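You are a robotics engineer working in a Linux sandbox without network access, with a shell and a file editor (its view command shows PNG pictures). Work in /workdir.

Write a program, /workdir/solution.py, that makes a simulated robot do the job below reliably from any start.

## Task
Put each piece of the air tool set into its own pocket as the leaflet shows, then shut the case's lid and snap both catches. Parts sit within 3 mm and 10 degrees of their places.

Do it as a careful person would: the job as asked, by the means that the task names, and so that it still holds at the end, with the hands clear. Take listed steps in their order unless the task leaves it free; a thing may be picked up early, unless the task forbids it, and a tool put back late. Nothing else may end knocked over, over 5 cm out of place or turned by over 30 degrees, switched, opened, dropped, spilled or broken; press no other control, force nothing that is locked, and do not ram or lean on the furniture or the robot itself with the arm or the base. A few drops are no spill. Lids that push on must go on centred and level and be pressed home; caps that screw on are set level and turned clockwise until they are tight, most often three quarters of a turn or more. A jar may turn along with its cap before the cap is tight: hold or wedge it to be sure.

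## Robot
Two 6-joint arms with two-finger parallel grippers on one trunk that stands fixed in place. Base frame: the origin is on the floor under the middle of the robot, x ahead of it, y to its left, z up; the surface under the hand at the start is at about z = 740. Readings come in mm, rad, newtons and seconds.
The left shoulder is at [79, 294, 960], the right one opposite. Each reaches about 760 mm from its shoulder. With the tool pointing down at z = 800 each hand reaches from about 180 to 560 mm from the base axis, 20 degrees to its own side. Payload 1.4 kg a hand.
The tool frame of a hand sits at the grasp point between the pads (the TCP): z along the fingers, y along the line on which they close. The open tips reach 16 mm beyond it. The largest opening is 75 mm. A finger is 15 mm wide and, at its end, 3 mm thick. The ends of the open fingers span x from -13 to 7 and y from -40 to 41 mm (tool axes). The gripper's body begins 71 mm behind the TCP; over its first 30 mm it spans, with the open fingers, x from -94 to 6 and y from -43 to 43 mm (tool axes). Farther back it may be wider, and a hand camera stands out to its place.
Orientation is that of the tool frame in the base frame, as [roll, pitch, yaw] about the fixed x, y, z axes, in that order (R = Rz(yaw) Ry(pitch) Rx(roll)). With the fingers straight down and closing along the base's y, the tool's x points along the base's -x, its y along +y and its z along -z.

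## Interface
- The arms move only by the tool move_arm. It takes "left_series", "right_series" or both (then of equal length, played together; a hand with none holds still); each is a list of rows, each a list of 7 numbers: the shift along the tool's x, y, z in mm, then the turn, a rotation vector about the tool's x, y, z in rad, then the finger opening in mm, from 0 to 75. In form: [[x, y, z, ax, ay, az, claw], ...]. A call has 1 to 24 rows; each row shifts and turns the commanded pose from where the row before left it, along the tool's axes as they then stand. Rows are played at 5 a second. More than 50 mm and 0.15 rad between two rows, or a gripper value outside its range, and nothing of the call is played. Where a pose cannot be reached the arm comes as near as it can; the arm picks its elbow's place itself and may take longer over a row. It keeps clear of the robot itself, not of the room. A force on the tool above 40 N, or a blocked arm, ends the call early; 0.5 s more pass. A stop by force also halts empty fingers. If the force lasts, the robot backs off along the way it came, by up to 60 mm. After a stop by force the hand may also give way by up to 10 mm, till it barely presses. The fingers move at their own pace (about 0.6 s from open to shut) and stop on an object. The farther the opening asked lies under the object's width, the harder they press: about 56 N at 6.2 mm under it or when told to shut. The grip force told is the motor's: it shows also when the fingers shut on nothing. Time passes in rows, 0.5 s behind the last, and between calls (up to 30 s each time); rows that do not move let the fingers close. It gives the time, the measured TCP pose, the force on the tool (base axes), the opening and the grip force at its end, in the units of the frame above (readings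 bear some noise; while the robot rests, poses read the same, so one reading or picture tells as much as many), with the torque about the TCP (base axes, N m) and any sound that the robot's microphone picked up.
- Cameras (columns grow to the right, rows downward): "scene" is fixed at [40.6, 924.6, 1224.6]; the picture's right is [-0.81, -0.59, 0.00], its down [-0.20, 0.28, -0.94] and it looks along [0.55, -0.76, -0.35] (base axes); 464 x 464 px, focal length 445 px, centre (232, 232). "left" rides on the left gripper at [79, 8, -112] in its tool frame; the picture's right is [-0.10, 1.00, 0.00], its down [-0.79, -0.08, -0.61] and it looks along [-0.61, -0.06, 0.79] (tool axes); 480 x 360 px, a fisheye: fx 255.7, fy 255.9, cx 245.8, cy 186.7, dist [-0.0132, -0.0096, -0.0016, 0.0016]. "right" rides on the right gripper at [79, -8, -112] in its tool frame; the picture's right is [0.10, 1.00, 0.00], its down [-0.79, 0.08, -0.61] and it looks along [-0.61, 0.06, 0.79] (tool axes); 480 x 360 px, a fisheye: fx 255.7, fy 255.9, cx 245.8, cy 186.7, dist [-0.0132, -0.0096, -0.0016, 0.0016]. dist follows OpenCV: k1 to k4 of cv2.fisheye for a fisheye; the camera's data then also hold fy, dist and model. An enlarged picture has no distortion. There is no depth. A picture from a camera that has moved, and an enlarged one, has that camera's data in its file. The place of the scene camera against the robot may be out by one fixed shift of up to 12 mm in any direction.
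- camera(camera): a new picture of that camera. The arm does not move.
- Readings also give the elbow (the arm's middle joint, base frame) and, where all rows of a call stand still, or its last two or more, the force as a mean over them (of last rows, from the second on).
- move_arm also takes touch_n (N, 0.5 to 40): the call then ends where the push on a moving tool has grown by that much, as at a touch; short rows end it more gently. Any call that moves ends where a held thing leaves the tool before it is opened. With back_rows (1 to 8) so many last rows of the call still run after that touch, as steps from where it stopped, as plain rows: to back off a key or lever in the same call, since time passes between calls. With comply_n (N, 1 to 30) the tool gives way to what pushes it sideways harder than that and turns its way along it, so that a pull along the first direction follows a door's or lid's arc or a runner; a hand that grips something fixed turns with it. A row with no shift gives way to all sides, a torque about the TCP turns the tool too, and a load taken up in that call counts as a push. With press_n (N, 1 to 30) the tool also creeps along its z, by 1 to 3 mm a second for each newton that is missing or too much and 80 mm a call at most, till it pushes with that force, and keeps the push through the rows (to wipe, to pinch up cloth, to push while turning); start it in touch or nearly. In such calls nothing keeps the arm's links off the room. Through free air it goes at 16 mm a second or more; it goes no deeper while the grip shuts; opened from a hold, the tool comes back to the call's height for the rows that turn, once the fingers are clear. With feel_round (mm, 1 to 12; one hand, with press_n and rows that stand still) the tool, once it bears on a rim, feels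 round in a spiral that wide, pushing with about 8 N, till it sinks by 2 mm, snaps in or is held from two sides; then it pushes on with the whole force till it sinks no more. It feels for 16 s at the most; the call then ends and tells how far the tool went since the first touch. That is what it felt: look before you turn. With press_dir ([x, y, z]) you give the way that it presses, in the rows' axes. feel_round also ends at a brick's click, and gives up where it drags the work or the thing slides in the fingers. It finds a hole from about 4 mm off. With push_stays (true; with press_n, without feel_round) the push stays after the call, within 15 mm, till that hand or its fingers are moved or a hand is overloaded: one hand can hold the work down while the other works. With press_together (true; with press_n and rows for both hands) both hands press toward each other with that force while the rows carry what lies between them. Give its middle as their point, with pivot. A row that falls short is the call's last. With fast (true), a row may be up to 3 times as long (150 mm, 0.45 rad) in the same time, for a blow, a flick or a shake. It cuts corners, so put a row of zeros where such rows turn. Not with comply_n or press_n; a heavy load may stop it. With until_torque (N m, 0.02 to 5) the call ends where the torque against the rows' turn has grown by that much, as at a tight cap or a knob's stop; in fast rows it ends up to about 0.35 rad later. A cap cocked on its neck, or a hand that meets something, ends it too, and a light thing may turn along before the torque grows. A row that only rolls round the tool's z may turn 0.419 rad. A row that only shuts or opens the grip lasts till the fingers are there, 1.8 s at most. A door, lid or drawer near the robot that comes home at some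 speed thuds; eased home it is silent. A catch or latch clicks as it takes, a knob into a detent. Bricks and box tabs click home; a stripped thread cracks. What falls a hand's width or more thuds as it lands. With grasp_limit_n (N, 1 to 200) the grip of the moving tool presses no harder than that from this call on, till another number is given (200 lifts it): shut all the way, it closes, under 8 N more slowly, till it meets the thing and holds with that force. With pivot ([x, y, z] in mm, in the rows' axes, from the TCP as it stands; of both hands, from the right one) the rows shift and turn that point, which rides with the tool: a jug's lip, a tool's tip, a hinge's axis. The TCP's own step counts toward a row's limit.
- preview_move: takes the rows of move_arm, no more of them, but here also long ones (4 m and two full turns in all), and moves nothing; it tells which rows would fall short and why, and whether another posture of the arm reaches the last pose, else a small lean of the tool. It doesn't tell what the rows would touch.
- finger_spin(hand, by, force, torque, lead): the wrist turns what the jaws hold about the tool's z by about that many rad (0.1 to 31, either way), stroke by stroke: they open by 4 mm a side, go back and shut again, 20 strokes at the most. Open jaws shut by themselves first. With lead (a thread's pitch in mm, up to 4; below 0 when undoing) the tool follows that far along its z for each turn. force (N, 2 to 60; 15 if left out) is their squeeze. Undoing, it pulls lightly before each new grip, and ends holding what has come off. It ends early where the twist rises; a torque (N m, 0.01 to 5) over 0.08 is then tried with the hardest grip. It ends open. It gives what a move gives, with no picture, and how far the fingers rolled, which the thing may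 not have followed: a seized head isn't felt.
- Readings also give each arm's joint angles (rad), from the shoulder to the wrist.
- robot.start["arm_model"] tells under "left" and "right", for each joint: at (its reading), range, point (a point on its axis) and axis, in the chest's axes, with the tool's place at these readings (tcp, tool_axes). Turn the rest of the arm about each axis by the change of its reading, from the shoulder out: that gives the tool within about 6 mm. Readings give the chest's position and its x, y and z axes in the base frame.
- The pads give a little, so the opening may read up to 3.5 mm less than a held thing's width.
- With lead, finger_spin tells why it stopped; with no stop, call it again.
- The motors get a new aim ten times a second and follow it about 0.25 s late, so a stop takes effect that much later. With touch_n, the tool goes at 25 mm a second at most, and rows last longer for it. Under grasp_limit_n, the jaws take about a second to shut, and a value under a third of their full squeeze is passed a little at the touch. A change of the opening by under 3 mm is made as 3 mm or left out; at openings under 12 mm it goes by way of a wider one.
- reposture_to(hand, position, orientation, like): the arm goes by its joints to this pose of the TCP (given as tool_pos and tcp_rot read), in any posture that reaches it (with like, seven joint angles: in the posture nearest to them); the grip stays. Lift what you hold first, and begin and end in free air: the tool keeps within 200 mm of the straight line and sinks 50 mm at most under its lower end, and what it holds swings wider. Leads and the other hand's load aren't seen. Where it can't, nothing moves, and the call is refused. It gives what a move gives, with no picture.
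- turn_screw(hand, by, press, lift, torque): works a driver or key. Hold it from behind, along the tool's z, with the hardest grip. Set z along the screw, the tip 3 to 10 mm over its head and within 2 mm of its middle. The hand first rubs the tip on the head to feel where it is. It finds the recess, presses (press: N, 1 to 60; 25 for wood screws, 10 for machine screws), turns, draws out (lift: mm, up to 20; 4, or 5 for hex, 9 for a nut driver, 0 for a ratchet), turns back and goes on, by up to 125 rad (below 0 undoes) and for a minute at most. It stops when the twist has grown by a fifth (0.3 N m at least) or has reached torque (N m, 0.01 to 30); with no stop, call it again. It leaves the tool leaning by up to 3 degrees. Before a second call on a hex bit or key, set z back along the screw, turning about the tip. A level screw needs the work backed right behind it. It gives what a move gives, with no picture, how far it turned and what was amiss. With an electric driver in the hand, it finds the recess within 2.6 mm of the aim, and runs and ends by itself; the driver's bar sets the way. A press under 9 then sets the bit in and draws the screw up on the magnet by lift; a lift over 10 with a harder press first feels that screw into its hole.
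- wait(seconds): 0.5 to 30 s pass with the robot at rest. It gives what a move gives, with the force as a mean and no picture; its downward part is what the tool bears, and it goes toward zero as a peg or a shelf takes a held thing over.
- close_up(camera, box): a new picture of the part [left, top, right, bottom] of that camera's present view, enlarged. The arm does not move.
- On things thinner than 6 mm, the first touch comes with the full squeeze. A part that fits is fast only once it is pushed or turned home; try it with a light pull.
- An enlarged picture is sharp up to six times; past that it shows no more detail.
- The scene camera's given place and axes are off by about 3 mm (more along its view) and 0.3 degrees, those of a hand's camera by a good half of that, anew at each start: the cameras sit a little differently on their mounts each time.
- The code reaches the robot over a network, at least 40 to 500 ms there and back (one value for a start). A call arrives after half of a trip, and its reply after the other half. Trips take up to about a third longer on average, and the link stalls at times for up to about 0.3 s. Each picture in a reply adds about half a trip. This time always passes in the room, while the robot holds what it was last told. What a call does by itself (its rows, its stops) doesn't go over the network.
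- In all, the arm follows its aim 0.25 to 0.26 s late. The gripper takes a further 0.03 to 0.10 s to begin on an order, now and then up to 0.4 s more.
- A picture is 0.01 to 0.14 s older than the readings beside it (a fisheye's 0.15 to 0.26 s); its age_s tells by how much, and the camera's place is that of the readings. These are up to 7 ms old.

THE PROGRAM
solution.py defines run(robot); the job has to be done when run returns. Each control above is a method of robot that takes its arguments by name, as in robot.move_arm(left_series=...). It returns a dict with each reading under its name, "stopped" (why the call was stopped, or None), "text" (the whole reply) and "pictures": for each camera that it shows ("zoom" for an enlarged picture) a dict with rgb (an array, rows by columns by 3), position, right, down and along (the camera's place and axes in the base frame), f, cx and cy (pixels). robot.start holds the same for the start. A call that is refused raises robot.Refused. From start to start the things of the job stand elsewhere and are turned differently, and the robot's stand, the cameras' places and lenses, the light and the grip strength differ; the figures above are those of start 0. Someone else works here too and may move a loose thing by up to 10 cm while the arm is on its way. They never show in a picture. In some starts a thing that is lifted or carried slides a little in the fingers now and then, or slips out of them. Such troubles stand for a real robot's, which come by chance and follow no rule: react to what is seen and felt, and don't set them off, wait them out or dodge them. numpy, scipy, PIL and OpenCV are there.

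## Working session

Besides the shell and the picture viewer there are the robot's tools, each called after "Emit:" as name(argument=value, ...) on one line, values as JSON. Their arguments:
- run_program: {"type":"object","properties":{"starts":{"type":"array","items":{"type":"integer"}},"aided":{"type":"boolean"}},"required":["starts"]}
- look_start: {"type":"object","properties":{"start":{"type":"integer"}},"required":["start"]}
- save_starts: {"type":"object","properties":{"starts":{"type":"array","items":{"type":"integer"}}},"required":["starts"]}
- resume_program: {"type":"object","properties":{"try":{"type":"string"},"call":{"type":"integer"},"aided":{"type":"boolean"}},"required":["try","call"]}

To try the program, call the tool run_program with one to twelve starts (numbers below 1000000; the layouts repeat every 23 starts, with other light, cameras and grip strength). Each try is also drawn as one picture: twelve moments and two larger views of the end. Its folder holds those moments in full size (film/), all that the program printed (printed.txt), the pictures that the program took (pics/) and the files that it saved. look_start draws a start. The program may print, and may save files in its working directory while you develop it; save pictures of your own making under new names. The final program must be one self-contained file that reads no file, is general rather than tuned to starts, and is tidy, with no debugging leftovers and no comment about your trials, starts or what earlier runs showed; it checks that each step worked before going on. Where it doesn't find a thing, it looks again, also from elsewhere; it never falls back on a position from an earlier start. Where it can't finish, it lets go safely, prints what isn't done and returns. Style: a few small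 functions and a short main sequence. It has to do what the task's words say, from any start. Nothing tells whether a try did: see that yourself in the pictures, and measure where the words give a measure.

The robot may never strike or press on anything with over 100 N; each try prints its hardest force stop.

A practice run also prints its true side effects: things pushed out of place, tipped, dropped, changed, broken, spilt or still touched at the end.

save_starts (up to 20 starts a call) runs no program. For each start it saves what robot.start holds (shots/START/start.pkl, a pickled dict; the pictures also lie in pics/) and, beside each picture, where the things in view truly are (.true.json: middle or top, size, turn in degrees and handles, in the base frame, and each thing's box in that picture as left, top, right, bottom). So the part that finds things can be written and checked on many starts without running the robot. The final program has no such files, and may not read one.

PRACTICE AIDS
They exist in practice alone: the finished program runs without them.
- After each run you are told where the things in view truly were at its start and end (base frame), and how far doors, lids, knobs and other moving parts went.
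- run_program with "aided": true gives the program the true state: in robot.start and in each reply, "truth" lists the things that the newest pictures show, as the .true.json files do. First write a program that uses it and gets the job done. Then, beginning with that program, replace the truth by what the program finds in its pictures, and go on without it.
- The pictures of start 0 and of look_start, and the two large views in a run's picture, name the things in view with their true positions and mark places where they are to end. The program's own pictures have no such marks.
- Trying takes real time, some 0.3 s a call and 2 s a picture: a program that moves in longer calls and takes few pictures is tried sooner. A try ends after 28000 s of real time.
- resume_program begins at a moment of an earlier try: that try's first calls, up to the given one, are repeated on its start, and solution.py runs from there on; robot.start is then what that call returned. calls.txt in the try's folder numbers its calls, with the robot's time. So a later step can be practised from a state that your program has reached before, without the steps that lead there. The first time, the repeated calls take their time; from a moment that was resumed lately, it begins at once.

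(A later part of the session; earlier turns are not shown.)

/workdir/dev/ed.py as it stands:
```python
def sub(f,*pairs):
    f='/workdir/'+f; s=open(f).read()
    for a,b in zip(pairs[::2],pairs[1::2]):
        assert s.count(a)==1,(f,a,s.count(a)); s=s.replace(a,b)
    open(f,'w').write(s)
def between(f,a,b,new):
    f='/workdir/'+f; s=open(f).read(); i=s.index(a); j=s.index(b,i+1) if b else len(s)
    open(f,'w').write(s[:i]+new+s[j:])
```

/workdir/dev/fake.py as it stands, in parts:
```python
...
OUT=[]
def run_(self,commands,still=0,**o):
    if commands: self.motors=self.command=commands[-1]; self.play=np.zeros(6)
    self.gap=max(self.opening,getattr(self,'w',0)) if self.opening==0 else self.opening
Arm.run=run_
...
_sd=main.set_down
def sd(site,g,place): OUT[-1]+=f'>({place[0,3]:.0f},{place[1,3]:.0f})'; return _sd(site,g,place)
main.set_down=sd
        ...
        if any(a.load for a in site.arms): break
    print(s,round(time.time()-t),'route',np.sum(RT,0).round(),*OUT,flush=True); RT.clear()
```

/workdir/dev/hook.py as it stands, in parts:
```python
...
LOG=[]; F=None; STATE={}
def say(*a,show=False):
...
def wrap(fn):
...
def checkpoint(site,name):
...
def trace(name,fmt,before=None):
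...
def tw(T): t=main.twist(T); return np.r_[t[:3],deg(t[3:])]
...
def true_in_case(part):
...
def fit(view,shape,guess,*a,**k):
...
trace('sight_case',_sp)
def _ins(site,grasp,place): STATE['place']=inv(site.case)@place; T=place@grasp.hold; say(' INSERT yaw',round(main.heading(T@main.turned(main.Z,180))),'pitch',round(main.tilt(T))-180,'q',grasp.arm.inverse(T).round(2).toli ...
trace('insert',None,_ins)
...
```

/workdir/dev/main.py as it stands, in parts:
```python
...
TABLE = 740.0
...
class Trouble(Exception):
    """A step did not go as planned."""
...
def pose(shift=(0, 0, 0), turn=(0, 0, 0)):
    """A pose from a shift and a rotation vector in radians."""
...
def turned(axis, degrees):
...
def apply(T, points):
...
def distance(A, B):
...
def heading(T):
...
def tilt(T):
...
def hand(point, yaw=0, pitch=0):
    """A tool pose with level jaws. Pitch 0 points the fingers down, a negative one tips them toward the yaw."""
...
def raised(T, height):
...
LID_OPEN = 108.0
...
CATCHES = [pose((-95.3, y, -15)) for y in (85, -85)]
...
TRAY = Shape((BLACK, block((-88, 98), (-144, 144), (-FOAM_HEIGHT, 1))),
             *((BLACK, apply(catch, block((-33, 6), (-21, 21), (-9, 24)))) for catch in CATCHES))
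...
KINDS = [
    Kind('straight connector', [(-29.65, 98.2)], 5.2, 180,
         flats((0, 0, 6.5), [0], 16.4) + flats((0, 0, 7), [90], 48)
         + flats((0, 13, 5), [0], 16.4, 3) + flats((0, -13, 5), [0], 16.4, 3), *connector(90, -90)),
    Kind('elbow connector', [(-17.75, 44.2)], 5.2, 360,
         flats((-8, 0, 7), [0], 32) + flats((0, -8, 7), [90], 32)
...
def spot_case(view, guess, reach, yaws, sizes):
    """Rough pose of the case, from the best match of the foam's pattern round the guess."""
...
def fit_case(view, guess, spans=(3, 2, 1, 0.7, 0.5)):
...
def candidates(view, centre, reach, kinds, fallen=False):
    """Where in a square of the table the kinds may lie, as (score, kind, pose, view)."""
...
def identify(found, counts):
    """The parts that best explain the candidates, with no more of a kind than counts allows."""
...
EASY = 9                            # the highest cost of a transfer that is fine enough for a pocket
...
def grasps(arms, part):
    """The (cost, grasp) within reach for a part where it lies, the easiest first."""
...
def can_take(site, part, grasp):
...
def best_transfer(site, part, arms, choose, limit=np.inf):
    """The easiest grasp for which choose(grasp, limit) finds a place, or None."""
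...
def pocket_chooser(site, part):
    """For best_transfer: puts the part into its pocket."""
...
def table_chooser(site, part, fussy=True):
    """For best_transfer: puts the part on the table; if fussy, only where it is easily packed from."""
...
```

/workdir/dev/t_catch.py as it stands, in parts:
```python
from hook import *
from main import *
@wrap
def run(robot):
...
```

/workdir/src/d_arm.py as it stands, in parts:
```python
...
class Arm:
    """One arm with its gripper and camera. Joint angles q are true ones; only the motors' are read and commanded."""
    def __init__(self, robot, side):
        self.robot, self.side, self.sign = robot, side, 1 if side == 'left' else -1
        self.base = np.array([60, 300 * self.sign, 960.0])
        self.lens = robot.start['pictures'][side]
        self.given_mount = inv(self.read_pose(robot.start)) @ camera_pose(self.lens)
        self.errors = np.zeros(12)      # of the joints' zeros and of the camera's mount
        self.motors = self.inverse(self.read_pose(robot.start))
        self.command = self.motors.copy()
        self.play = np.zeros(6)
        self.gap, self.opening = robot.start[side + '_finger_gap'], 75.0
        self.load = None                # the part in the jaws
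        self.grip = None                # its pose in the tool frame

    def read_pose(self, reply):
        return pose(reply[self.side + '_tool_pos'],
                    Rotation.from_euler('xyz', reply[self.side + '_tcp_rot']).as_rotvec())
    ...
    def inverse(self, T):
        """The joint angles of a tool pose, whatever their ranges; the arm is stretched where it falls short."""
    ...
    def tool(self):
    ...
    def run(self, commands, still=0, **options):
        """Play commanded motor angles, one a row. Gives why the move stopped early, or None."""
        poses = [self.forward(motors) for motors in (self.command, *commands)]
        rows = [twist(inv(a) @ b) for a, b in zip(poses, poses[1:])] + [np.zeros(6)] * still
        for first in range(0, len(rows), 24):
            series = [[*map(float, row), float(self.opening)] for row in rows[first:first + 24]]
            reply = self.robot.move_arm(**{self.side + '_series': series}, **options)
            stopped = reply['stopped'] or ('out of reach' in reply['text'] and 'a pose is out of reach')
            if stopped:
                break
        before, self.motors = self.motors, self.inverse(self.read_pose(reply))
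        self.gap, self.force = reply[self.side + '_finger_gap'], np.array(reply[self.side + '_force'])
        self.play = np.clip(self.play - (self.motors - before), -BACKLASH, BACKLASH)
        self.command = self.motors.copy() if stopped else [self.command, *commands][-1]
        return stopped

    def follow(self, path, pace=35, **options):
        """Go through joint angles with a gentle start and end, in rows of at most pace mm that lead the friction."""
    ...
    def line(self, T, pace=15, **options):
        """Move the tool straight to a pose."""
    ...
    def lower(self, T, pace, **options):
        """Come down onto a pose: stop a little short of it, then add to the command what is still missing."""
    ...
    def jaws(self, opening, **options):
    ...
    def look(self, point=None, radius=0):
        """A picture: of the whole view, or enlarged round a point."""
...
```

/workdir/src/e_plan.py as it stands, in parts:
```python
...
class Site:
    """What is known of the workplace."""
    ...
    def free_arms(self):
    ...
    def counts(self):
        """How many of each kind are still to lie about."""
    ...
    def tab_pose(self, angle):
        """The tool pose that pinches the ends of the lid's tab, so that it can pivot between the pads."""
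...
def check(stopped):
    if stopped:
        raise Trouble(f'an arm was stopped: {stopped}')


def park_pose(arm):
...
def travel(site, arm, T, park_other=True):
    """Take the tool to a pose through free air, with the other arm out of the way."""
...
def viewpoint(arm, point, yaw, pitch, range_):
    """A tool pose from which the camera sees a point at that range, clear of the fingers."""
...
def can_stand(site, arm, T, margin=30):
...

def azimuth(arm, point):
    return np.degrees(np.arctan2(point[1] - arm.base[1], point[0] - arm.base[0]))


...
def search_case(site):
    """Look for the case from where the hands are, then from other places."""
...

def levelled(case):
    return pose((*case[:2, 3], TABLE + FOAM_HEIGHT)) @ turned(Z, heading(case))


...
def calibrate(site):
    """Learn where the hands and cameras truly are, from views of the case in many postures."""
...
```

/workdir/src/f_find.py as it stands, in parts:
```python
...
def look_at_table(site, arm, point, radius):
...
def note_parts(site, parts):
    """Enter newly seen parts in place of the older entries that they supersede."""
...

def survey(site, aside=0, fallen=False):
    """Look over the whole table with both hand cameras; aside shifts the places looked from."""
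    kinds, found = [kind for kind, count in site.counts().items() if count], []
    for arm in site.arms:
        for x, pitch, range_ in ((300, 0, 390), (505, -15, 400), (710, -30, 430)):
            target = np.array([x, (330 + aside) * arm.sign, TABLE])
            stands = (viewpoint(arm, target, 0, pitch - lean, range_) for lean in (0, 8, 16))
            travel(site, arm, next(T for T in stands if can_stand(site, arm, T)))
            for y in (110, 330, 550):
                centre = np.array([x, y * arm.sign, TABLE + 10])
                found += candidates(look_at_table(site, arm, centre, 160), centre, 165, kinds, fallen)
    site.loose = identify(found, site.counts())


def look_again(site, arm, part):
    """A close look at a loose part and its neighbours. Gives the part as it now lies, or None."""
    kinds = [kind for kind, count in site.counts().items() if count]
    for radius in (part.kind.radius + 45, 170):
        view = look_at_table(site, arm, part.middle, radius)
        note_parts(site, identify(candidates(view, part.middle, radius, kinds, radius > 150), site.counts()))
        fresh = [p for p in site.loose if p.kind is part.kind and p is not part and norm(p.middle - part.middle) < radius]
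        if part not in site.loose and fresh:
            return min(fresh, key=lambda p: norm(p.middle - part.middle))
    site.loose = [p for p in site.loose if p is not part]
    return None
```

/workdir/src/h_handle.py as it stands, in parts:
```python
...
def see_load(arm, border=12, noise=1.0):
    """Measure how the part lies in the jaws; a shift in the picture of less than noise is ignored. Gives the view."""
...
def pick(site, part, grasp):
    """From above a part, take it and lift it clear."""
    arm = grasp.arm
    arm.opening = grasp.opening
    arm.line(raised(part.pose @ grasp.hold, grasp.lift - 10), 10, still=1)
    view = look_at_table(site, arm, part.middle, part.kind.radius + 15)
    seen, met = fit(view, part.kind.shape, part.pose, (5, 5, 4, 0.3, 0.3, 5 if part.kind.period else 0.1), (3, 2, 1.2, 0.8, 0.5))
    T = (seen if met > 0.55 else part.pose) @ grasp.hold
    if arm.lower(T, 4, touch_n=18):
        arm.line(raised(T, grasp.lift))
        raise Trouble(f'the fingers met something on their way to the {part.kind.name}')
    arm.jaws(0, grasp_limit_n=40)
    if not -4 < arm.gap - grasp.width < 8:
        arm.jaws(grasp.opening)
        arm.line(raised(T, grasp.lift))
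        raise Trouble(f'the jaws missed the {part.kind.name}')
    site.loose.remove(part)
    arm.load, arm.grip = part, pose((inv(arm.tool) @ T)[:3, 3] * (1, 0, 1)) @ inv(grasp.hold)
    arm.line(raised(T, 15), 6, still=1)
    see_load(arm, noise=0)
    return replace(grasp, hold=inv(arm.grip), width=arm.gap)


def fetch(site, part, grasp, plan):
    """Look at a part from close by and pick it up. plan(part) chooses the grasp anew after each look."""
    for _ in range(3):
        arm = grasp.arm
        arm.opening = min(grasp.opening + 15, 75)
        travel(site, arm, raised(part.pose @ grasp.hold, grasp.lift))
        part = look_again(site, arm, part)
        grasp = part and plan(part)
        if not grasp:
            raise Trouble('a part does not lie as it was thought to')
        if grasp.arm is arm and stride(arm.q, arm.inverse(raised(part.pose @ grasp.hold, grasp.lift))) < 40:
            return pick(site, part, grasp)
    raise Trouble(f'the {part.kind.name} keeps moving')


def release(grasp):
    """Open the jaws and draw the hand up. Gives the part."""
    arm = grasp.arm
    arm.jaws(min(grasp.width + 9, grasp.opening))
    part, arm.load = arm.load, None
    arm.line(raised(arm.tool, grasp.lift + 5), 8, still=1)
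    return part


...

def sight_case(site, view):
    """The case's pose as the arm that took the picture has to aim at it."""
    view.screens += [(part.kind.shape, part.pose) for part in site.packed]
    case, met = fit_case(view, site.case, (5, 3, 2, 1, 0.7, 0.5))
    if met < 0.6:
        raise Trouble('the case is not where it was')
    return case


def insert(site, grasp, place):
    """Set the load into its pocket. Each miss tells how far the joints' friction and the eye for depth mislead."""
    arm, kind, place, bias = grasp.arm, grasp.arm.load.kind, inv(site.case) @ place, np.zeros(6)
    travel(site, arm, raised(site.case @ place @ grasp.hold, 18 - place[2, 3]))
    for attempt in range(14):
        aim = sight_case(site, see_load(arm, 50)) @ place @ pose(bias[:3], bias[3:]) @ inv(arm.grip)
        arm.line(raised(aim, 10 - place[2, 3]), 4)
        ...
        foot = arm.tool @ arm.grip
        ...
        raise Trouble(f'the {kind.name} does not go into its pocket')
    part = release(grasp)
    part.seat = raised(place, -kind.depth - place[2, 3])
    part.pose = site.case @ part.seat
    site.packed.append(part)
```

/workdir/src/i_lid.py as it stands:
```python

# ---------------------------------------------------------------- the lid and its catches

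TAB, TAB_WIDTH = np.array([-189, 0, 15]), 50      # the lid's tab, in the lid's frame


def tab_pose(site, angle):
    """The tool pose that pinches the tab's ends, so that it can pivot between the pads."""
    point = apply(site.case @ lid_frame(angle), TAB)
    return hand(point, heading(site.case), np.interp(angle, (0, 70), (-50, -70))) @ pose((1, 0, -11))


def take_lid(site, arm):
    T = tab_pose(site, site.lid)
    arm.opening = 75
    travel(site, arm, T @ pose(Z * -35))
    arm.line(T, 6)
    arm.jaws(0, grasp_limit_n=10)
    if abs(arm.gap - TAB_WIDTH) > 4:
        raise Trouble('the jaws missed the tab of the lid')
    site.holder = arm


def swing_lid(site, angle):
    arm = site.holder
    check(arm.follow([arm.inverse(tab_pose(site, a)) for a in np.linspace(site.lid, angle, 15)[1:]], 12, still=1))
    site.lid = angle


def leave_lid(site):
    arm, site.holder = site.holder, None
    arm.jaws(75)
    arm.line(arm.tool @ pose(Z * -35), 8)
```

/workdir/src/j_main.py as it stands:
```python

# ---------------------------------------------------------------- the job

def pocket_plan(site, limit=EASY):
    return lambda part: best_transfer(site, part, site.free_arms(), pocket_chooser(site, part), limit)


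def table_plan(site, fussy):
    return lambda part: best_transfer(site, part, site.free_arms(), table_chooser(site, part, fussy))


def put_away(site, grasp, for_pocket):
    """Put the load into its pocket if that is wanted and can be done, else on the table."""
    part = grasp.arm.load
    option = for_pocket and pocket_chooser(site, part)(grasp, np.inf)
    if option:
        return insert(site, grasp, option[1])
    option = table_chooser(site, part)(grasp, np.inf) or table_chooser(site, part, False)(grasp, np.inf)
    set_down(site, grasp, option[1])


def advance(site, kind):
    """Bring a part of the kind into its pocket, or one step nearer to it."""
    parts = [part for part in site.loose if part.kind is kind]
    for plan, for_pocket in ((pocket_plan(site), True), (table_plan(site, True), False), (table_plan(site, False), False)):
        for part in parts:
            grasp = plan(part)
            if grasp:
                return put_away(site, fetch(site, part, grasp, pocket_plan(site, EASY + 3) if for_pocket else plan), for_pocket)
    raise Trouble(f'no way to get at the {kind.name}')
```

View /workdir/start0/pics/000_scene.png

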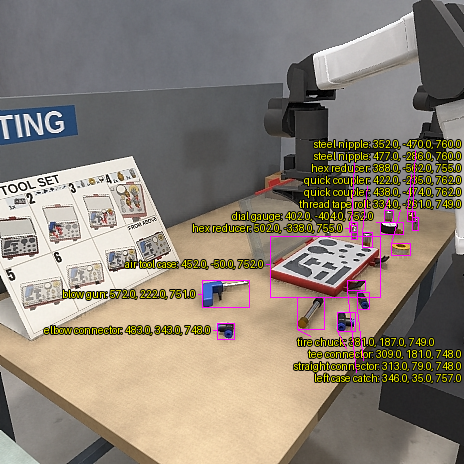

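```bash
cd /workdir && ls runs/018_start0 runs/023_start0 shots/0 shots/0/pics; cat runs/018_start0/notes.txt | head -80; cat shots/0/pics/*scene.true.json | head -c 3000
```

```text
runs/018_start0:
calls.txt
ck_1.pkl
ck_10.pkl
ck_11.pkl
ck_12.pkl
ck_13.pkl
ck_2.pkl
ck_3.pkl
ck_4.pkl
ck_5.pkl
ck_6.pkl
ck_7.pkl
ck_8.pkl
ck_9.pkl
ck_end.pkl
film
film.png
log.pkl
notes.txt
pics
printed.txt
solution.py

runs/023_start0:
calls.txt
film
film.png
log.pkl
notes.txt
pics
printed.txt
solution.py

shots/0:
pics
start.pkl

shots/0/pics:
000_left.json
000_left.png
000_left.true.json
000_right.json
000_right.png
000_right.true.json
000_scene.json
000_scene.png
000_scene.true.json
[70]   again pic 1 straight connector (array([ 2.6, -3.4,  0.7]), -1)
[70] PICK straight connector left [303.3  82.  748.2] z0 -0.02 yaw -56 pitch 0 w 16.40 t 137.30
[75]   load pic 2 met 0.92 n 1 gap 15.90 grip [-1.9  0.  -1.3 -0.   0.3 -0.6]
[75]  INSERT yaw -89 pitch 0 q [0.67, 0.9, 1.33, 0.91, 1.57, -0.89] z -4.16
[77]   load pic 3 met 0.92 n 1 gap 15.90 grip [-1.9  0.  -1.3 -0.   0.3 -0.6]
[77]     case met 0.89 miss [ 2.1 -0.7 24.1 -0.1 -0.2  0.1] z 19.97 znom 19.21 mid [-27.6  97.5  28.2] TRUE [-25.  97.  29.] yaw 180 tilt 1 case [452.0
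[80]     case met 0.88 miss [ 0.8  0.2  0.5 -0.2 -0.3 -0.1] z -3.64 znom -4.40 mid [-28.9  98.5   4.6] TRUE [-26.  99.   5.] yaw 180 tilt 1 case [452.0
[84]   SEAT pic 5 0.81 0.98 [ 0.8  6.4  9.4  7.8 -1.2 -0.1] mid [-29.7  98.2   3.3] TRUE [-26.  98.   3.] yaw 180 tilt 0 case [451.0, -50.0] -90.0
[84] checkpoint 1 84
[87]   again pic 6 elbow connector (array([ 1.2, -4.7,  1.8]), 0)
[87] PICK elbow connector left [465.8 348.3 748.1] z0 -0.16 yaw 122 pitch 0 w 32 t 168.50
[92]   load pic 7 met 0.95 n 1 gap 31.20 grip [-1.9 -0.   3.6 -0.  -0.2 -0.1]
[92]  INSERT yaw -89 pitch 0 q [0.75, 1.07, 0.99, 1.08, 1.58, -0.8] z -5.00
[95]   load pic 8 met 0.91 n 1 gap 31.20 grip [-1.9 -0.   3.6 -0.  -0.2 -0.1]
[95]     case met 0.83 miss [-0.1  1.2 23.2  0.2 -0.2  0.1] z 18.16 znom 21.90 mid [-25.8  37.4  26.4] TRUE [-22.  37.  27.] yaw 0 tilt 1 case [451.0, 
[98]     case met 0.79 miss [ 0.6 -1.2  4.4 -0.3 -0.5  0.2] z -0.63 znom 3.10 mid [-25.1  35.1   7.6] TRUE [-21.  35.   8.] yaw 0 tilt 2 case [451.0, 
[100]   load pic 10 met 0.91 n 1 gap 31.20 grip [-1.6 -0.   3.1 -0.  -0.2 -0.1]
[100]     case met 0.81 miss [ 0.6 -0.8 20.6 -0.2 -0.3  0.2] z 15.62 znom 18.91 mid [-25.1  35.4  23.9] TRUE [-21.  35.  24.] yaw 0 tilt 1 case [451.0, 
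[103]     case met 0.79 miss [-2.2  1.6  5.4  0.3  0.2  0. ] z 0.44 znom 3.74 mid [-27.8  37.8   8.7] TRUE [-24.  37.   9.] yaw 0 tilt 1 case [451.0, 
[105]   load pic 12 met 0.92 n 1 gap 31.20 grip [-1.8 -0.   3.4 -0.  -0.2 -0.1]
[105]     case met 0.77 miss [-3.2  2.7 18.1  0.4  0.4  0.1] z 13.14 znom 16.75 mid [-28.8  38.9  21.4] TRUE [-25.  39.  22.] yaw 0 tilt 1 case [451.0, 
[108]     case met 0.72 miss [ 1.5  0.4  0.3 -0.  -0.3  0.1] z -4.73 znom -1.13 mid [-24.3  36.7   3.5] TRUE [-20.  37.   4.] yaw 0 tilt 1 case [451.0, 
[112]   SEAT pic 14 0.79 0.96 [ 1.1  2.3  2.6  1.1 -0.   0.7] mid [-25.7  36.3   3.3] TRUE [-20.  37.   3.] yaw 0 tilt 0 case [451.0, -50.0] -90.0
[112] checkpoint 2 112
[114]   again pic 15 tee connector (array([ 0.7, -2.3,  1.8]), 0)
[114] PICK tee connector left [295.1 185.2 748.1] z0 -0.19 yaw -67 pitch -15 w 32 t 214.00
[119]   load pic 16 met 0.94 n 1 gap 31.50 grip [-3.5 -0.2 -2.3 -0.4 -0.1 -1.6]
[119]  INSERT yaw -90 pitch -15 q [0.62, 1.03, 1.06, 0.89, 1.35, -0.94] z -2.79
[121]   load pic 17 met 0.91 n 1 gap 31.50 grip [-3.5 -0.2 -2.3 -0.4 -0.1 -1.6]
[121]     case met 0.92 miss [ 1.   0.6 23.2  0.  -0.5  0.2] z 20.40 znom 19.64 mid [19.  41.8 28.6] TRUE [23. 41. 29.] yaw 0 tilt 1 case [451.0, -50
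[124]     case met 0.90 miss [-0.  -0.1  1.1 -0.1 -0.4 -0.2] z -1.69 znom -2.45 mid [18.  41.2  6.5] TRUE [22. 41.  7.] yaw 0 tilt 1 case [451.0, -50
[128]   SEAT pic 19 0.90 0.93 [ 0.5  1.1  1.1  1.6 -0.8  0.1] mid [18.1 41.2  3.3] TRUE [22. 41.  3.] yaw 0 tilt 0 case [451.0, -50.0] -90.0
[128] checkpoint 3 128
[131]   again pic 21 tire chuck None
[131] TROUBLE a part does not lie as it was thought to
[131] TROUBLE no way to get at the tire chuck
[131] TROUBLE no way to get at the tire chuck
[131] TROUBLE no way to get at the tire chuck
[131] TROUBLE no way to get at the tire chuck
[131] TROUBLE no way to get at the tire chuck
[131] TROUBLE no way to get at the tire chuck
[131] TROUBLE no way to get at the tire chuck
[134]   again pic 23 blow gun (array([ 4.4,  0.1, -0.4]), 0)
[134] PICK blow gun left [556.9 234.9 750.9] z0 -0.14 yaw -49 pitch -15 w 21.70 t 243.00
[139]   load pic 24 met 0.87 n 1 gap 22.10 grip [-1.6 -0.3  4.4  0.3  0.   0.3]
[139]  INSERT yaw -13 pitch -15 q [0.53, 0.86, 1.36, 0.68, 1.66, 0.29] z -5.00
[141]   load pic 25 met 0.78 n 1 gap 22.10 grip [-1.6 -0.3  4.4  0.3  0.   0.3]
[141]     case met 0.99 miss [-1.  -1.  21.  -0.2  0.2 -0.2] z 16.04 znom 20.72 mid [29.7 62.4 27.1] TRUE [34. 62. 27.] yaw 0 tilt 1 case [451.0, -50
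[144]     case met 0.97 miss [-2.   0.6 -4.3  0.3  0.5  0.1] z -9.30 znom -4.60 mid [28.7 63.8  1.9] TRUE [33. 64.  2.] yaw 0 tilt 0 case [451.0, -50
[148]   SEAT pic 27 0.82 0.95 [-1.8  2.6 -0.3  2.4 -4.3  1.2] mid [30.6 63.2  6. ] TRUE [33. 64.  2.] yaw 0 tilt 0 case [451.0, -50.0] -90.0
[148] checkpoint 4 148
[151]   again pic 28 steel nipple (array([ 2. ,  3.8, -0. ]), 0)
[151] PICK steel nipple right [ 528.5 -215.3  760.4] z0 -0.13 yaw -33 pitch 0 w 16.40 t 276.30
[156]   load pic 29 met 0.88 n 1 gap 15.60 grip [-2.4 -0.   0.3  0.1  0.   1.2]
[156]  INSERT yaw 3 pitch 0 q [0.51, 0.93, 1.27, 0.94, 1.56, 0.46] z -10.00
[158]   load pic 30 met 0.93 n 1 gap 15.60 grip [-2.4 -0.   0.3  0.1  0.   1.2]
[158]     case met 0.97 miss [-0.5  3.6 30.4  0.2 -0.2 -0. ] z 20.42 znom 23.55 mid [-27.9 -31.6  40.9] TRUE [-25. -32.  41.] yaw -59 tilt 0 case [451.0
[161]     case met 0.95 miss [-0.8 -1.8  9.8 -0.1 -0.3 -0.1] z -0.23 znom 2.90 mid [-23.5 -34.5  20.3] TRUE [-20. -35.  20.] yaw -59 tilt 0 case [451.0
[163]   load pic 32 met 0.95 n 1 gap 15.60 grip [-2.3 -0.1  0.1  0.1  0.   1.2]
[163]     case met 0.96 miss [-1.4 -1.9 22.8 -0.   0.1 -0.1] z 12.82 znom 15.79 mid [-23.7 -34.9  33.3] TRUE [-21. -35.  33.] yaw -59 tilt 0 case [451.0
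[166]     case met 0.95 miss [-0.1  0.7 -0.  -0.1 -0.3  0.1] z -10.00 znom -7.04 mid [-25.4 -32.6  10.5] TRUE [-22. -33.  10.] yaw -59 tilt 0 case [451.0
[170]   SEAT pic 34 0.69 0.95 [ 0.1  0.3 -1.1  0.2  0.3  1. ] mid [-24.6 -32.8  10.5] TRUE [-22. -33.  10.] yaw -59 tilt 0 case [451.0, -50.0] -90.0
[170] checkpoint 5 170
[172]   again pic 35 steel nipple (array([-2.6,  0.9,  0.2]), 3)
[172] PICK steel nipple right [ 353.8 -465.9  760.5] z0 0.01 yaw -17 pitch 0 w 16.40 t 314.50
[177]   load pic 36 met 0.79 n 1 gap 15.60 grip [-3.7 -0.  -1.8  0.2 -0.6  0.6]
[177]  INSERT yaw 62 pitch -1 q [0.64, 0.81, 1.49, 0.85, 1.57, -0.44] z -8.02
[179]   load pic 37 met 0.96 n 1 gap 15.60 grip [-3.7 -0.  -1.8  0.2 -0.6  0.6]
[179]     case met 0.93 miss [ 0.6  1.7 22.9  0.1 -0.3 -0.1] z 14.91 znom 15.77 mid [-64.2 -33.2  35.4] TRUE [-61. -34.  36.] yaw 0 tilt 0 case [451.0, 
[182]     case met 0.96 miss [ 0.   0.3 -1.8  0.   0.   0.1] z -9.87 znom -9.00 mid [-62.8 -32.9  10.7] TRUE [-59. -34.  11.] yaw 0 tilt 1 case [451.0, 
[186]   SEAT pic 39 0.82 0.99 [ 0.1  0.3 -0.1 -0.4 -0.8 -1. ] mid [-62.5 -32.8  10.5] TRUE [-59. -34.  10.] yaw 0 tilt 0 case [451.0, -50.0] -90.0
[186] checkpoint 6 186
[188]   again pic 40 steel nipple (array([0.2, 2.5, 0.6]), 3)
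[188] PICK steel nipple right [ 474.6 -278.3  760.5] z0 -0.07 yaw -13 pitch 0 w 16.40 t 344.30
[193]   load pic 41 met 0.81 n 1 gap 15.60 grip [-2.6  0.   1.   0.2 -0.3  1.1]
[193]  INSERT yaw 62 pitch -1 q [0.67, 0.94, 1.25, 0.96, 1.57, -0.42] z -10.00
[195]   load pic 42 met 0.86 n 1 gap 15.60 grip [-2.6  0.   1.   0.2 -0.3  1.1]
[195]     case met 0.97 miss [ 0.   0.1 28.1  0.3 -0.   0. ] z 18.11 znom 21.05 mid [-43.6  -1.8  38.6] TRUE [-41.  -2.  39.] yaw 181 tilt 1 case [451.0
[198]     case met 0.94 miss [ 0.   0.5 -0.3  0.   0.1  0.1] z -10.30 znom -7.36 mid [-44.1  -2.   10.2] TRUE [-41.  -3.  11.] yaw 181 tilt 1 case [451.0
[202]   SEAT pic 44 0.88 0.99 [-0.2  0.8  0.4 -0.3 -0.7  0.7] mid [-43.6  -1.8  10.5] TRUE [-41.  -3.  10.] yaw 181 tilt 0 case [451.0, -50.0] -90.0
{"time_s": 0.0, "things": [{"name": "blow gun", "centre": [572.0, 222.0, 751.0], "size": [125.0, 76.0, 22.0], "yaw": -126.0, "tilt": 0, "foot_top_z": [740.0, 762.0], "box": [202, 280, 249, 307]}, {"name": "dial gauge", "centre": [402.0, -404.0, 752.0], "size": [50.0, 71.0, 24.0], "yaw": -106.0, "tilt": 0, "foot_top_z": [740.0, 764.0], "box": [380, 222, 403, 234]}, {"name": "thread tape roll", "centre": [334.0, -261.0, 749.0], "size": [48.0, 48.0, 18.0], "yaw": 45.0, "tilt": 0, "foot_top_z": [740.0, 758.0], "box": [391, 243, 410, 255]}, {"name": "tire chuck", "centre": [381.0, 187.0, 749.0], "size": [109.0, 18.0, 18.0], "yaw": -83.0, "tilt": 9, "foot_top_z": [739.0, 760.0], "box": [297, 297, 324, 329]}, {"name": "quick coupler", "centre": [438.0, -474.0, 762.0], "size": [25.0, 25.0, 44.0], "yaw": -139.0, "tilt": 0, "foot_top_z": [740.0, 784.0], "box": [384, 210, 393, 222]}, {"name": "hex reducer", "centre": [502.0, -338.0, 755.0], "size": [21.0, 24.0, 30.0], "yaw": -112.0, "tilt": 0, "foot_top_z":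 [740.0, 770.0], "box": [349, 222, 357, 232]}, {"name": "quick coupler", "centre": [422.0, -235.0, 762.0], "size": [25.0, 25.0, 44.0], "yaw": 79.0, "tilt": 0, "foot_top_z": [740.0, 784.0], "box": [362, 232, 372, 247]}, {"name": "hex reducer", "centre": [388.0, -562.0, 755.0], "size": [21.0, 24.0, 30.0], "yaw": -29.0, "tilt": 0, "foot_top_z": [740.0, 770.0], "box": [407, 211, 415, 221]}, {"name": "steel nipple", "centre": [533.0, -224.0, 760.0], "size": [16.0, 19.0, 41.0], "yaw": 174.0, "tilt": 0, "foot_top_z": [740.0, 781.0]}, {"name": "steel nipple", "centre": [477.0, -286.0, 760.0], "size": [16.0, 19.0, 41.0], "yaw": 15.0, "tilt": 0, "foot_top_z": [740.0, 781.0], "box": [351, 225, 357, 239]}, {"name": "steel nipple", "centre": [352.0, -470.0, 760.0], "size": [16.0, 19.0, 41.0], "yaw": -169.0, "tilt": 0, "foot_top_z": [740.0, 781.0], "box": [412, 217, 418, 230]}, {"name": "tee connector", "centre": [309.0, 181.0, 748.0], "size": [48.0, 33.0, 17.0], "yaw": -68.0, "tilt": 0, "foot_top_z": [740.0, 757.0], "box": [337, 312, 355, 331]}, {"name": "elbow connector", "centre": [483.0, 343.0, 748.0], "size": [32.0, 32.0, 17.0], "yaw": 121.0, "tilt": 0, "foot_top_z": [740.0, 757.0], "box": [217, 323, 234, 339]}, {"name": "straight connector", "centre": [313.0, 79.0, 748.0], "size": [48.0, 17.0, 17.0], "yaw": 123.0, "tilt": 0, "foot_top_z": [740.0, 757.0], "box": [357, 292, 369, 309]}, {"name": "left case catch", "centre": [346.0, 35.0, 757.0], "handles": [[335.0, 35.0, 763.0]], "moves": "turns", "axis": [0.0, -1.0, 0.0], "pivot": [360.0, 35.0, 749.0], "now": 60.0, "shut_open": [0.0, 60.0], "box": [347, 280, 365, 290]}, {"name": "air tool case", "centre": [452.0, -50.0, 752.0], "size": [284.0, 193.0, 24.0], "yaw": -90.0, "tilt": 0, "foot_top_z": [740.0, 764.0], "box": [270, 236, 380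, 297]}]}
```

```bash
cd /workdir && cat > tmp/e1.py <<'EOF'
from ed import *
sub('src/d_arm.py',
"""        self.grip = None                # its pose in the tool frame
""","""        self.grip = None                # its pose in the tool frame
        self.grasp = None               # how it was taken
        self.clicked = False            # whether the last move made a catch click
""",
"""        for first in range(0, len(rows), 24):
""","""        self.clicked = False
        for first in range(0, len(rows), 24):
""",
"""            if stopped:
                break
""","""            self.clicked |= 'click' in str(reply.get('heard'))
            if stopped:
                break
""",
"""        self.gap, self.force = reply[self.side + '_finger_gap'], np.array(reply[self.side + '_force'])
""","""        self.gap = reply[self.side + '_finger_gap']
""",
"""        return stopped

    def follow""","""        if self.load and self.gap < self.grasp.width - 7:
            part, self.load = self.load, None
            raise Trouble(f'the {part.kind.name} slipped out of the jaws')
        return stopped

    def follow""")

between('src/h_handle.py',"    site.loose.remove(part)\n","def fetch",'''    site.loose.remove(part)
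    arm.load, arm.grasp = part, replace(grasp, width=arm.gap)
    arm.grip = pose((inv(arm.tool) @ T)[:3, 3] * (1, 0, 1)) @ inv(grasp.hold)
    arm.line(raised(T, 15), 6, still=1)
    see_load(arm, noise=0)
    return arm


''')
between('src/h_handle.py',"def release","def sight_case",'''def release(arm):
    """Open the jaws and draw the hand up. Gives the part."""
    part, arm.load = arm.load, None
    arm.jaws(min(arm.grasp.width + 9, arm.grasp.opening))
    arm.line(raised(arm.tool, arm.grasp.lift + 5), 8, still=1)
    return part


def set_down(site, arm, place):
    """Stand the load on the table."""
    travel(site, arm, raised(place @ inv(arm.grip), 20))
    see_load(arm)
    arm.line(raised(place @ inv(arm.grip), -1), 3, still=1)
    arm.load.pose = place
    site.loose.append(release(arm))


''')
sub('src/h_handle.py',
"def insert(site, grasp, place):","def insert(site, arm, place):",
"    arm, kind, place, bias = grasp.arm, grasp.arm.load.kind, inv(site.case) @ place, np.zeros(6)\n    travel(site, arm, raised(site.case @ place @ grasp.hold, 18 - place[2, 3]))",
"    kind, place, bias = arm.load.kind, inv(site.case) @ place, np.zeros(6)\n    travel(site, arm, raised(site.case @ place @ inv(arm.grip), 18 - place[2, 3]))",
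"    part = release(grasp)\n","    part = release(arm)\n",
"""    site.packed.append(part)
""","""    site.packed.append(part)
    return part


def is_seated(site, arm, part):
    \"\"\"Whether a packed part shows where it belongs, from where the hand is.\"\"\"
    view = arm.look(part.middle, part.kind.radius + 50)
    case = sight_case(site, view)
    view.screens = [screen for screen in view.screens if screen[1] is not part.pose] + [(TRAY, case)]
    slack = (1, 1, 0.005, 0.01, 0.01, 1 if part.kind.period else 0.01)
    seen, met = fit(view, part.kind.shape, case @ part.seat, slack, (2, 1.2, 0.8, 0.5))
    return met > 0.6 and distance(seen, case @ part.seat) < 2.2
""",
"""    view.screens += [(part.kind.shape, part.pose) for part in site.packed]
    case, met = fit_case(view, site.case, (5, 3, 2, 1, 0.7, 0.5))
    if met < 0.6:
""","""    view.screens += [(part.kind.shape, part.pose) for part in site.packed]
    case, met = fit_case(view, site.case, (5, 3, 2, 1, 0.7, 0.5))
    if met < 0.6 or distance(case, site.case) > 12:
""")

sub('src/e_plan.py',
"""def levelled(case):
""","""def relocate_case(site, arm):
    \"\"\"Look at the case from above and note where it now stands.\"\"\"
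    for turn, pitch, range_ in ((0, -10, 360), (30, -20, 420), (-20, 0, 320)):
        middle = site.case[:3, 3]
        travel(site, arm, stand(site, arm, middle, azimuth(arm, middle) + turn * arm.sign, pitch, range_))
        for radius, reach in ((165, 15), (300, 130)):
            view = arm.look(middle, radius)
            rough = spot_case(view, site.case, (reach, reach), range(-reach // 12 * 3, reach // 4 + 3, 3), [1])
            view.screens += [(part.kind.shape, rough @ part.seat) for part in site.packed]
            case, met = fit_case(view, rough, (6, 4, 2, 1, 0.7))
            if met > (0.65 if site.lid else 0.35):
                site.case = levelled(case)
                for part in site.packed:
                    part.pose = site.case @ part.seat
                return
    raise Trouble('the case was not found again')


def levelled(case):
""",
"""def azimuth(arm, point):
""","""def stand(site, arm, point, yaw, pitch, range_, margin=30):
    \"\"\"A viewpoint as near to the one asked for as the arm can take.\"\"\"
    straight = azimuth(arm, point)
    for share, lean, more in itertools.product((1, 0.7, 0.4, 0), (0, 8, 16, 30), (0, 60)):
        T = viewpoint(arm, point, straight + (yaw - straight) * share, pitch - lean, range_ + more)
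        if can_stand(site, arm, T, margin):
            return T
    raise Trouble(f'the {arm.side} hand finds no place to look from')


def azimuth(arm, point):
""")

between('src/f_find.py',"def survey","def look_again",'''def survey(site, aside=0, fallen=False):
    """Look over the whole table with the free hands' cameras; aside shifts the places looked from."""
    kinds, found = [kind for kind, count in site.counts().items() if count], []
    for arm in site.free_arms():
        for x, pitch, range_ in ((300, 0, 390), (505, -15, 400), (710, -30, 430)):
            travel(site, arm, stand(site, arm, np.array([x, (330 + aside) * arm.sign, TABLE]), 0, pitch, range_))
            for y in (110, 330, 550):
                centre = np.array([x, y * arm.sign, TABLE + 10])
                found += candidates(look_at_table(site, arm, centre, 160), centre, 165, kinds, fallen)
    note_parts(site, identify(found, site.counts()))


''')

open('src/i_lid.py','w').write('''
# ---------------------------------------------------------------- the lid and its catches

def lid_strain(site, arm):
    """How awkward it is for an arm to swing the lid by its tab; infinite where it cannot."""
    room = min(arm.room(arm.inverse(site.tab_pose(angle))) for angle in np.linspace(0, LID_OPEN, 10))
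    return 1 / room if room > 0.02 else np.inf


def take_lid(site, arm):
    arm.opening = 75
    relocate_case(site, arm)
    T = site.tab_pose(site.lid)
    travel(site, arm, T @ pose(Z * -35))
    arm.line(T, 6)
    arm.jaws(0, grasp_limit_n=10)
    if abs(arm.gap - TAB_WIDTH) > 4:
        arm.jaws(75)
        arm.line(T @ pose(Z * -35), 8)
        raise Trouble('the jaws missed the tab of the lid')
    site.holder = arm


def swing_lid(site, angle):
    arm, angles = site.holder, np.linspace(site.lid, angle, 15)
    stopped = arm.follow([arm.inverse(site.tab_pose(a)) for a in angles[1:]], 12, still=1)
    site.lid = max(min(angles, key=lambda a: distance(site.tab_pose(a), arm.tool)) if stopped else angle, 0)
    check(stopped)


def leave_lid(site):
    arm, site.holder = site.holder, None
    arm.jaws(75)
    arm.line(arm.tool @ pose(Z * -35) if site.lid else pose((-10, 0, 45)) @ arm.tool, 8)


def open_lid(site):
    swing_lid(site, LID_OPEN)
    leave_lid(site)


def shut_lid(site):
    take_lid(site, min(site.arms, key=lambda arm: lid_strain(site, arm)))
    swing_lid(site, -1)
    leave_lid(site)


def snap(site, arm, catch):
    """Push a catch's lever up and home with the flat of the shut fingers."""
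    relocate_case(site, arm)
    fingers = turned(Y, -np.interp(site.case[0, 3], (410, 460), (28, 38))) @ hand((0, 0, 0), -90 * arm.sign)
    at = lambda x, z: site.case @ catch @ pose((x, 0, z)) @ fingers @ pose((1, 0, -16))
    arm.jaws(0)
    travel(site, arm, at(-45, 40))
    arm.lower(at(-45, 7), 5)
    arm.follow([arm.inverse(at(x, z)) for x, z in ((-28, 8), (-17, 14), (-4, 21))], 4, still=2)
    for x in range(-4, 12, 4):
        if not arm.clicked:
            arm.run([arm.command + arm.inverse(at(x + 4, 21)) - arm.inverse(at(x, 21))], still=2)
    snapped = arm.clicked
    arm.line(at(-30, 55), 8)
    arm.opening = 75
    if not snapped:
        raise Trouble('a catch did not click')
''')

open('src/j_main.py','w').write('''
# ---------------------------------------------------------------- the job

def pocket_plan(site, limit=EASY):
    return lambda part: best_transfer(site, part, site.free_arms(), pocket_chooser(site, part), limit)


def table_plan(site, fussy):
    return lambda part: best_transfer(site, part, site.free_arms(), table_chooser(site, part, fussy))


def put_away(site, arm, for_pocket):
    """Put the load into its pocket if that is wanted and can be done, else on the table."""
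    part, grasp = arm.load, replace(arm.grasp, hold=inv(arm.grip))
    option = for_pocket and pocket_chooser(site, part)(grasp, np.inf)
    if option:
        insert(site, arm, option[1])
        arm.jaws(75)
        return is_seated(site, arm, part)
    option = table_chooser(site, part)(grasp, np.inf) or table_chooser(site, part, False)(grasp, np.inf)
    if not option:
        raise Trouble(f'no place to put the {part.kind.name} down')
    set_down(site, arm, option[1])


def within_reach(site, part):
    return any(can_take(site, part, grasp) for _, grasp in grasps(site.free_arms(), part))


def fetch_from_behind(site, part):
    """With the lid lowered by one hand, let the other bring out the part and all others that the lid is in the way of."""
    holders = sorted((arm for arm in site.arms if lid_strain(site, arm) < np.inf), key=lambda arm: lid_strain(site, arm))
    for fussy, angle, holder in itertools.product((True, False), (15, 2), holders):
        if table_plan(replace(site, lid=angle, holder=holder), fussy)(part):
            blocked = [part] + [other for other in site.loose if other is not part and not within_reach(site, other)]
            take_lid(site, holder)
            swing_lid(site, angle)
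            for other in blocked:
                other = min(site.loose, key=lambda p: (p.kind is not other.kind, norm(p.middle - other.middle)))
                grasp = table_plan(site, fussy)(other)
                if grasp:
                    put_away(site, fetch(site, other, grasp, table_plan(site, fussy)), False)
            return open_lid(site)
    raise Trouble(f'no way to get at the {part.kind.name}')


def search(site, kind):
    """Look for a part that is missing: from more places, and last with the lid out of the way."""
    for aside, lid in ((0, LID_OPEN), (-150, LID_OPEN), (100, LID_OPEN), (-200, 15)):
        if lid < LID_OPEN:
            take_lid(site, min(site.arms, key=lambda arm: lid_strain(site, arm)))
            swing_lid(site, lid)
        survey(site, aside, fallen=True)
        if site.holder:
            open_lid(site)
        if any(part.kind is kind for part in site.loose):
            return
    raise Trouble(f'the {kind.name} was not found')


def advance(site, kind):
    """Bring a part of the kind into its pocket, or one step nearer to it."""
    parts = [part for part in site.loose if part.kind is kind]
    if not parts:
        return search(site, kind)
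    for part in parts:
        grasp = pocket_plan(site)(part)
        if grasp:
            return put_away(site, fetch(site, part, grasp, pocket_plan(site, EASY + 3)), True)
    for fussy, part in itertools.product((True, False), parts):
        grasp = table_plan(site, fussy)(part)
        if grasp:
            return put_away(site, fetch(site, part, grasp, table_plan(site, fussy)), False)
    fetch_from_behind(site, parts[0])


def pack(site, kind):
    for _ in range(5 * len(kind.seats)):
        if not site.counts()[kind]:
            return
        advance(site, kind)
    raise Trouble(f'the {kind.name} cannot be brought to its pocket')


def recover(site):
    """Get the hands clear and empty, and the case's place known."""
    for arm in site.free_arms():
        if arm.tool[2, 3] < TABLE + 120:
            arm.line(raised(arm.tool, 40), 8)
    for arm in site.arms:
        if arm.load:
            if not site.holder:
                relocate_case(site, arm)
            put_away(site, arm, False)
    if site.holder:
        open_lid(site)


def insist(site, step, *args):
    """Do a step, trying again after trouble."""
    for attempt in range(6):
        try:
            if attempt:
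                recover(site)
            return step(site, *args)
        except Trouble as trouble:
            print(f'Setback: {trouble}.')
    raise Trouble('too many setbacks')


def run(robot):
    site = Site([Arm(robot, side) for side in ('left', 'right')])
    site.case = search_case(site)
    calibrate(site)
    survey(site)
    for kind in KINDS:
        insist(site, pack, kind)
    insist(site, shut_lid)
    for arm, catch in zip(site.arms, CATCHES):
        insist(site, snap, arm, catch)
    for arm in site.arms:
        travel(site, arm, park_pose(arm), park_other=False)
''')

sub('dev/hook.py',
"def _ins(site,grasp,place): STATE['place']=inv(site.case)@place; T=place@grasp.hold; say(' INSERT yaw',round(main.heading(T@main.turned(main.Z,180))),'pitch',round(main.tilt(T))-180,'q',grasp.arm.inverse(T)",
"def _ins(site,arm,place): STATE['place']=inv(site.case)@place; T=place@inv(arm.grip); say(' INSERT yaw',round(main.heading(T@main.turned(main.Z,180))),'pitch',round(main.tilt(T))-180,'q',arm.inverse(T)")
open('dev/hook.py','a').write('''
def _seat(r,site,arm,part):
    f=LOG[-1]; say('  SEATED' if r else '  NOT SEATED','pic',STATE['pic'],part.kind.name,'met',float(f['met']),tw(inv(f['guess'])@f['T'])[[0,1,5]],'mid',main.apply(part.seat,part.kind.shape.middle),true_in_case(part)[:48])
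trace('is_seated',_seat)
trace('survey',lambda r,site,*a,**k: say('SURVEY pic',STATE['pic'],a,k,'missing',[(x.name,n-sum(p.kind is x for p in site.loose)) for x,n in site.counts().items() if n>sum(p.kind is x for p in site.loose)]))
trace('relocate_case',lambda r,site,arm: say('RELOCATE pic',STATE['pic'],arm.side,'met',STATE['met'],site.case[:2,3],main.heading(site.case)))
trace('swing_lid',None,lambda site,a: say('SWING',site.holder.side,site.lid,a,'gap',site.holder.gap))
trace('snap',lambda r,*a: say('SNAPPED'))
def _ck(name):
    def f(site,*a,**k):
        STATE['site']=site; checkpoint(site,str(STATE['n']))
    return f
trace('advance',None,_ck('a')); trace('recover',None,_ck('r')); trace('shut_lid',None,_ck('s'))
main.print=lambda *a: say('>>',*a,show=True)
''')
open('dev/t_full.py','w').write('''from hook import *
run=wrap(main.run)
''')
sub('dev/fake.py',"def sd(site,g,place)","main.is_seated=lambda *a: True; main.relocate_case=lambda *a: None\n_tl=main.take_lid\ndef tl(site,arm): arm.w=50; OUT.append('LID'+arm.side[0]); _tl(site,arm)\nmain.take_lid=tl\n_sw=main.swing_lid\ndef sw(site,a): OUT.append(f'({a:.0f})'); _sw(site,a)\nmain.swing_lid=sw\ndef sd(site,g,place)",
"    self.gap=max","    self.clicked=True; self.gap=max",
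"    print(s,round","    try:\n        main.shut_lid(site); [main.snap(site,a,c) for a,c in zip(site.arms,CATCHES)]\n    except Trouble as e: OUT.append(f'!!{e}')\n    print(s,round")
EOF
./py tmp/e1.py && python3 build.py dev t_full && (./py dev/fake.py 1 2 3 > tmp/f1.txt 2>&1 & ./py dev/fake.py 5 22 19 > tmp/f2.txt 2>&1; wait; cat tmp/f1.txt tmp/f2.txt)
```

```text
1452 lines
1 88 route [    7. 26425. 20702.] str:l0 elb:l0 tee:l-37>(544,503) tee:l-15 tir:l0 blo:l-37>(526,352) blo:l-15 ste:r-28 ste:r-15 ste:r-15 tap:r-28 LIDl (2) dia:r-50>(549,-215) (108) dia:r-28 hex:r-28 hex:r0 qui:r-44 qui:r-28 LIDl (-1)
2 74 route [   11. 25933. 20696.] str:l0 elb:l0 tee:l-28 tir:l-15 blo:l-28>(504,428) blo:l-15 ste:r-15 ste:r0 LIDr (15) ste:l-60>(540,330) (108) ste:l-15 tap:r-15 dia:r-28 hex:r-28 hex:r-28 qui:r0 qui:r0 LIDl (-1)
3 90 route [   13. 28506. 23051.] str:l0 elb:l0 tee:l-15 tir:l0 blo:l-15>(526,412) blo:l-15 ste:r0 ste:r0 LIDl (15) ste:r-44>(490,-210) (108) ste:r-15 tap:r-28 dia:r-15 hex:l-28 hex:r-15 qui:r-15 qui:r-37 LIDl (-1)
5 86 route [   11. 26023. 20218.] str:l0 elb:l0>(332,262) elb:l0 tee:l-15 tir:l-15 blo:l-37>(491,304) blo:l-15 ste:r0 ste:r-15 ste:r0 tap:r-15 LIDl (15) dia:r-37>(499,-265) (108) dia:r-15 hex:r-15 hex:r0 qui:r-28 qui:r0 LIDl (-1)
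22 113 route [   11. 27859. 21322.] str:l-28 elb:l0 tee:l-44 tir:l0 blo:l-50>(504,428) blo:l-15 ste:r-28 ste:r-28 ste:r-28 LIDl (2) tap:r-44>(490,-150) (108) tap:r-28 dia:r0>(431,-395) dia:r-37 hex:r-28 hex:r-15 qui:r-15 qui:r-15 LIDl (-1)
19 66 route [   12. 24478. 19714.] str:l-15 elb:l-28 tee:l-28 tir:l0 blo:l-37 ste:r-28 ste:r-44 ste:r-28 tap:r-28 LIDl (2) dia:r-55>(335,-201) (108) dia:r-37 hex:r-28 hex:r-15 qui:r-15 qui:r-15 LIDl (-1)
```

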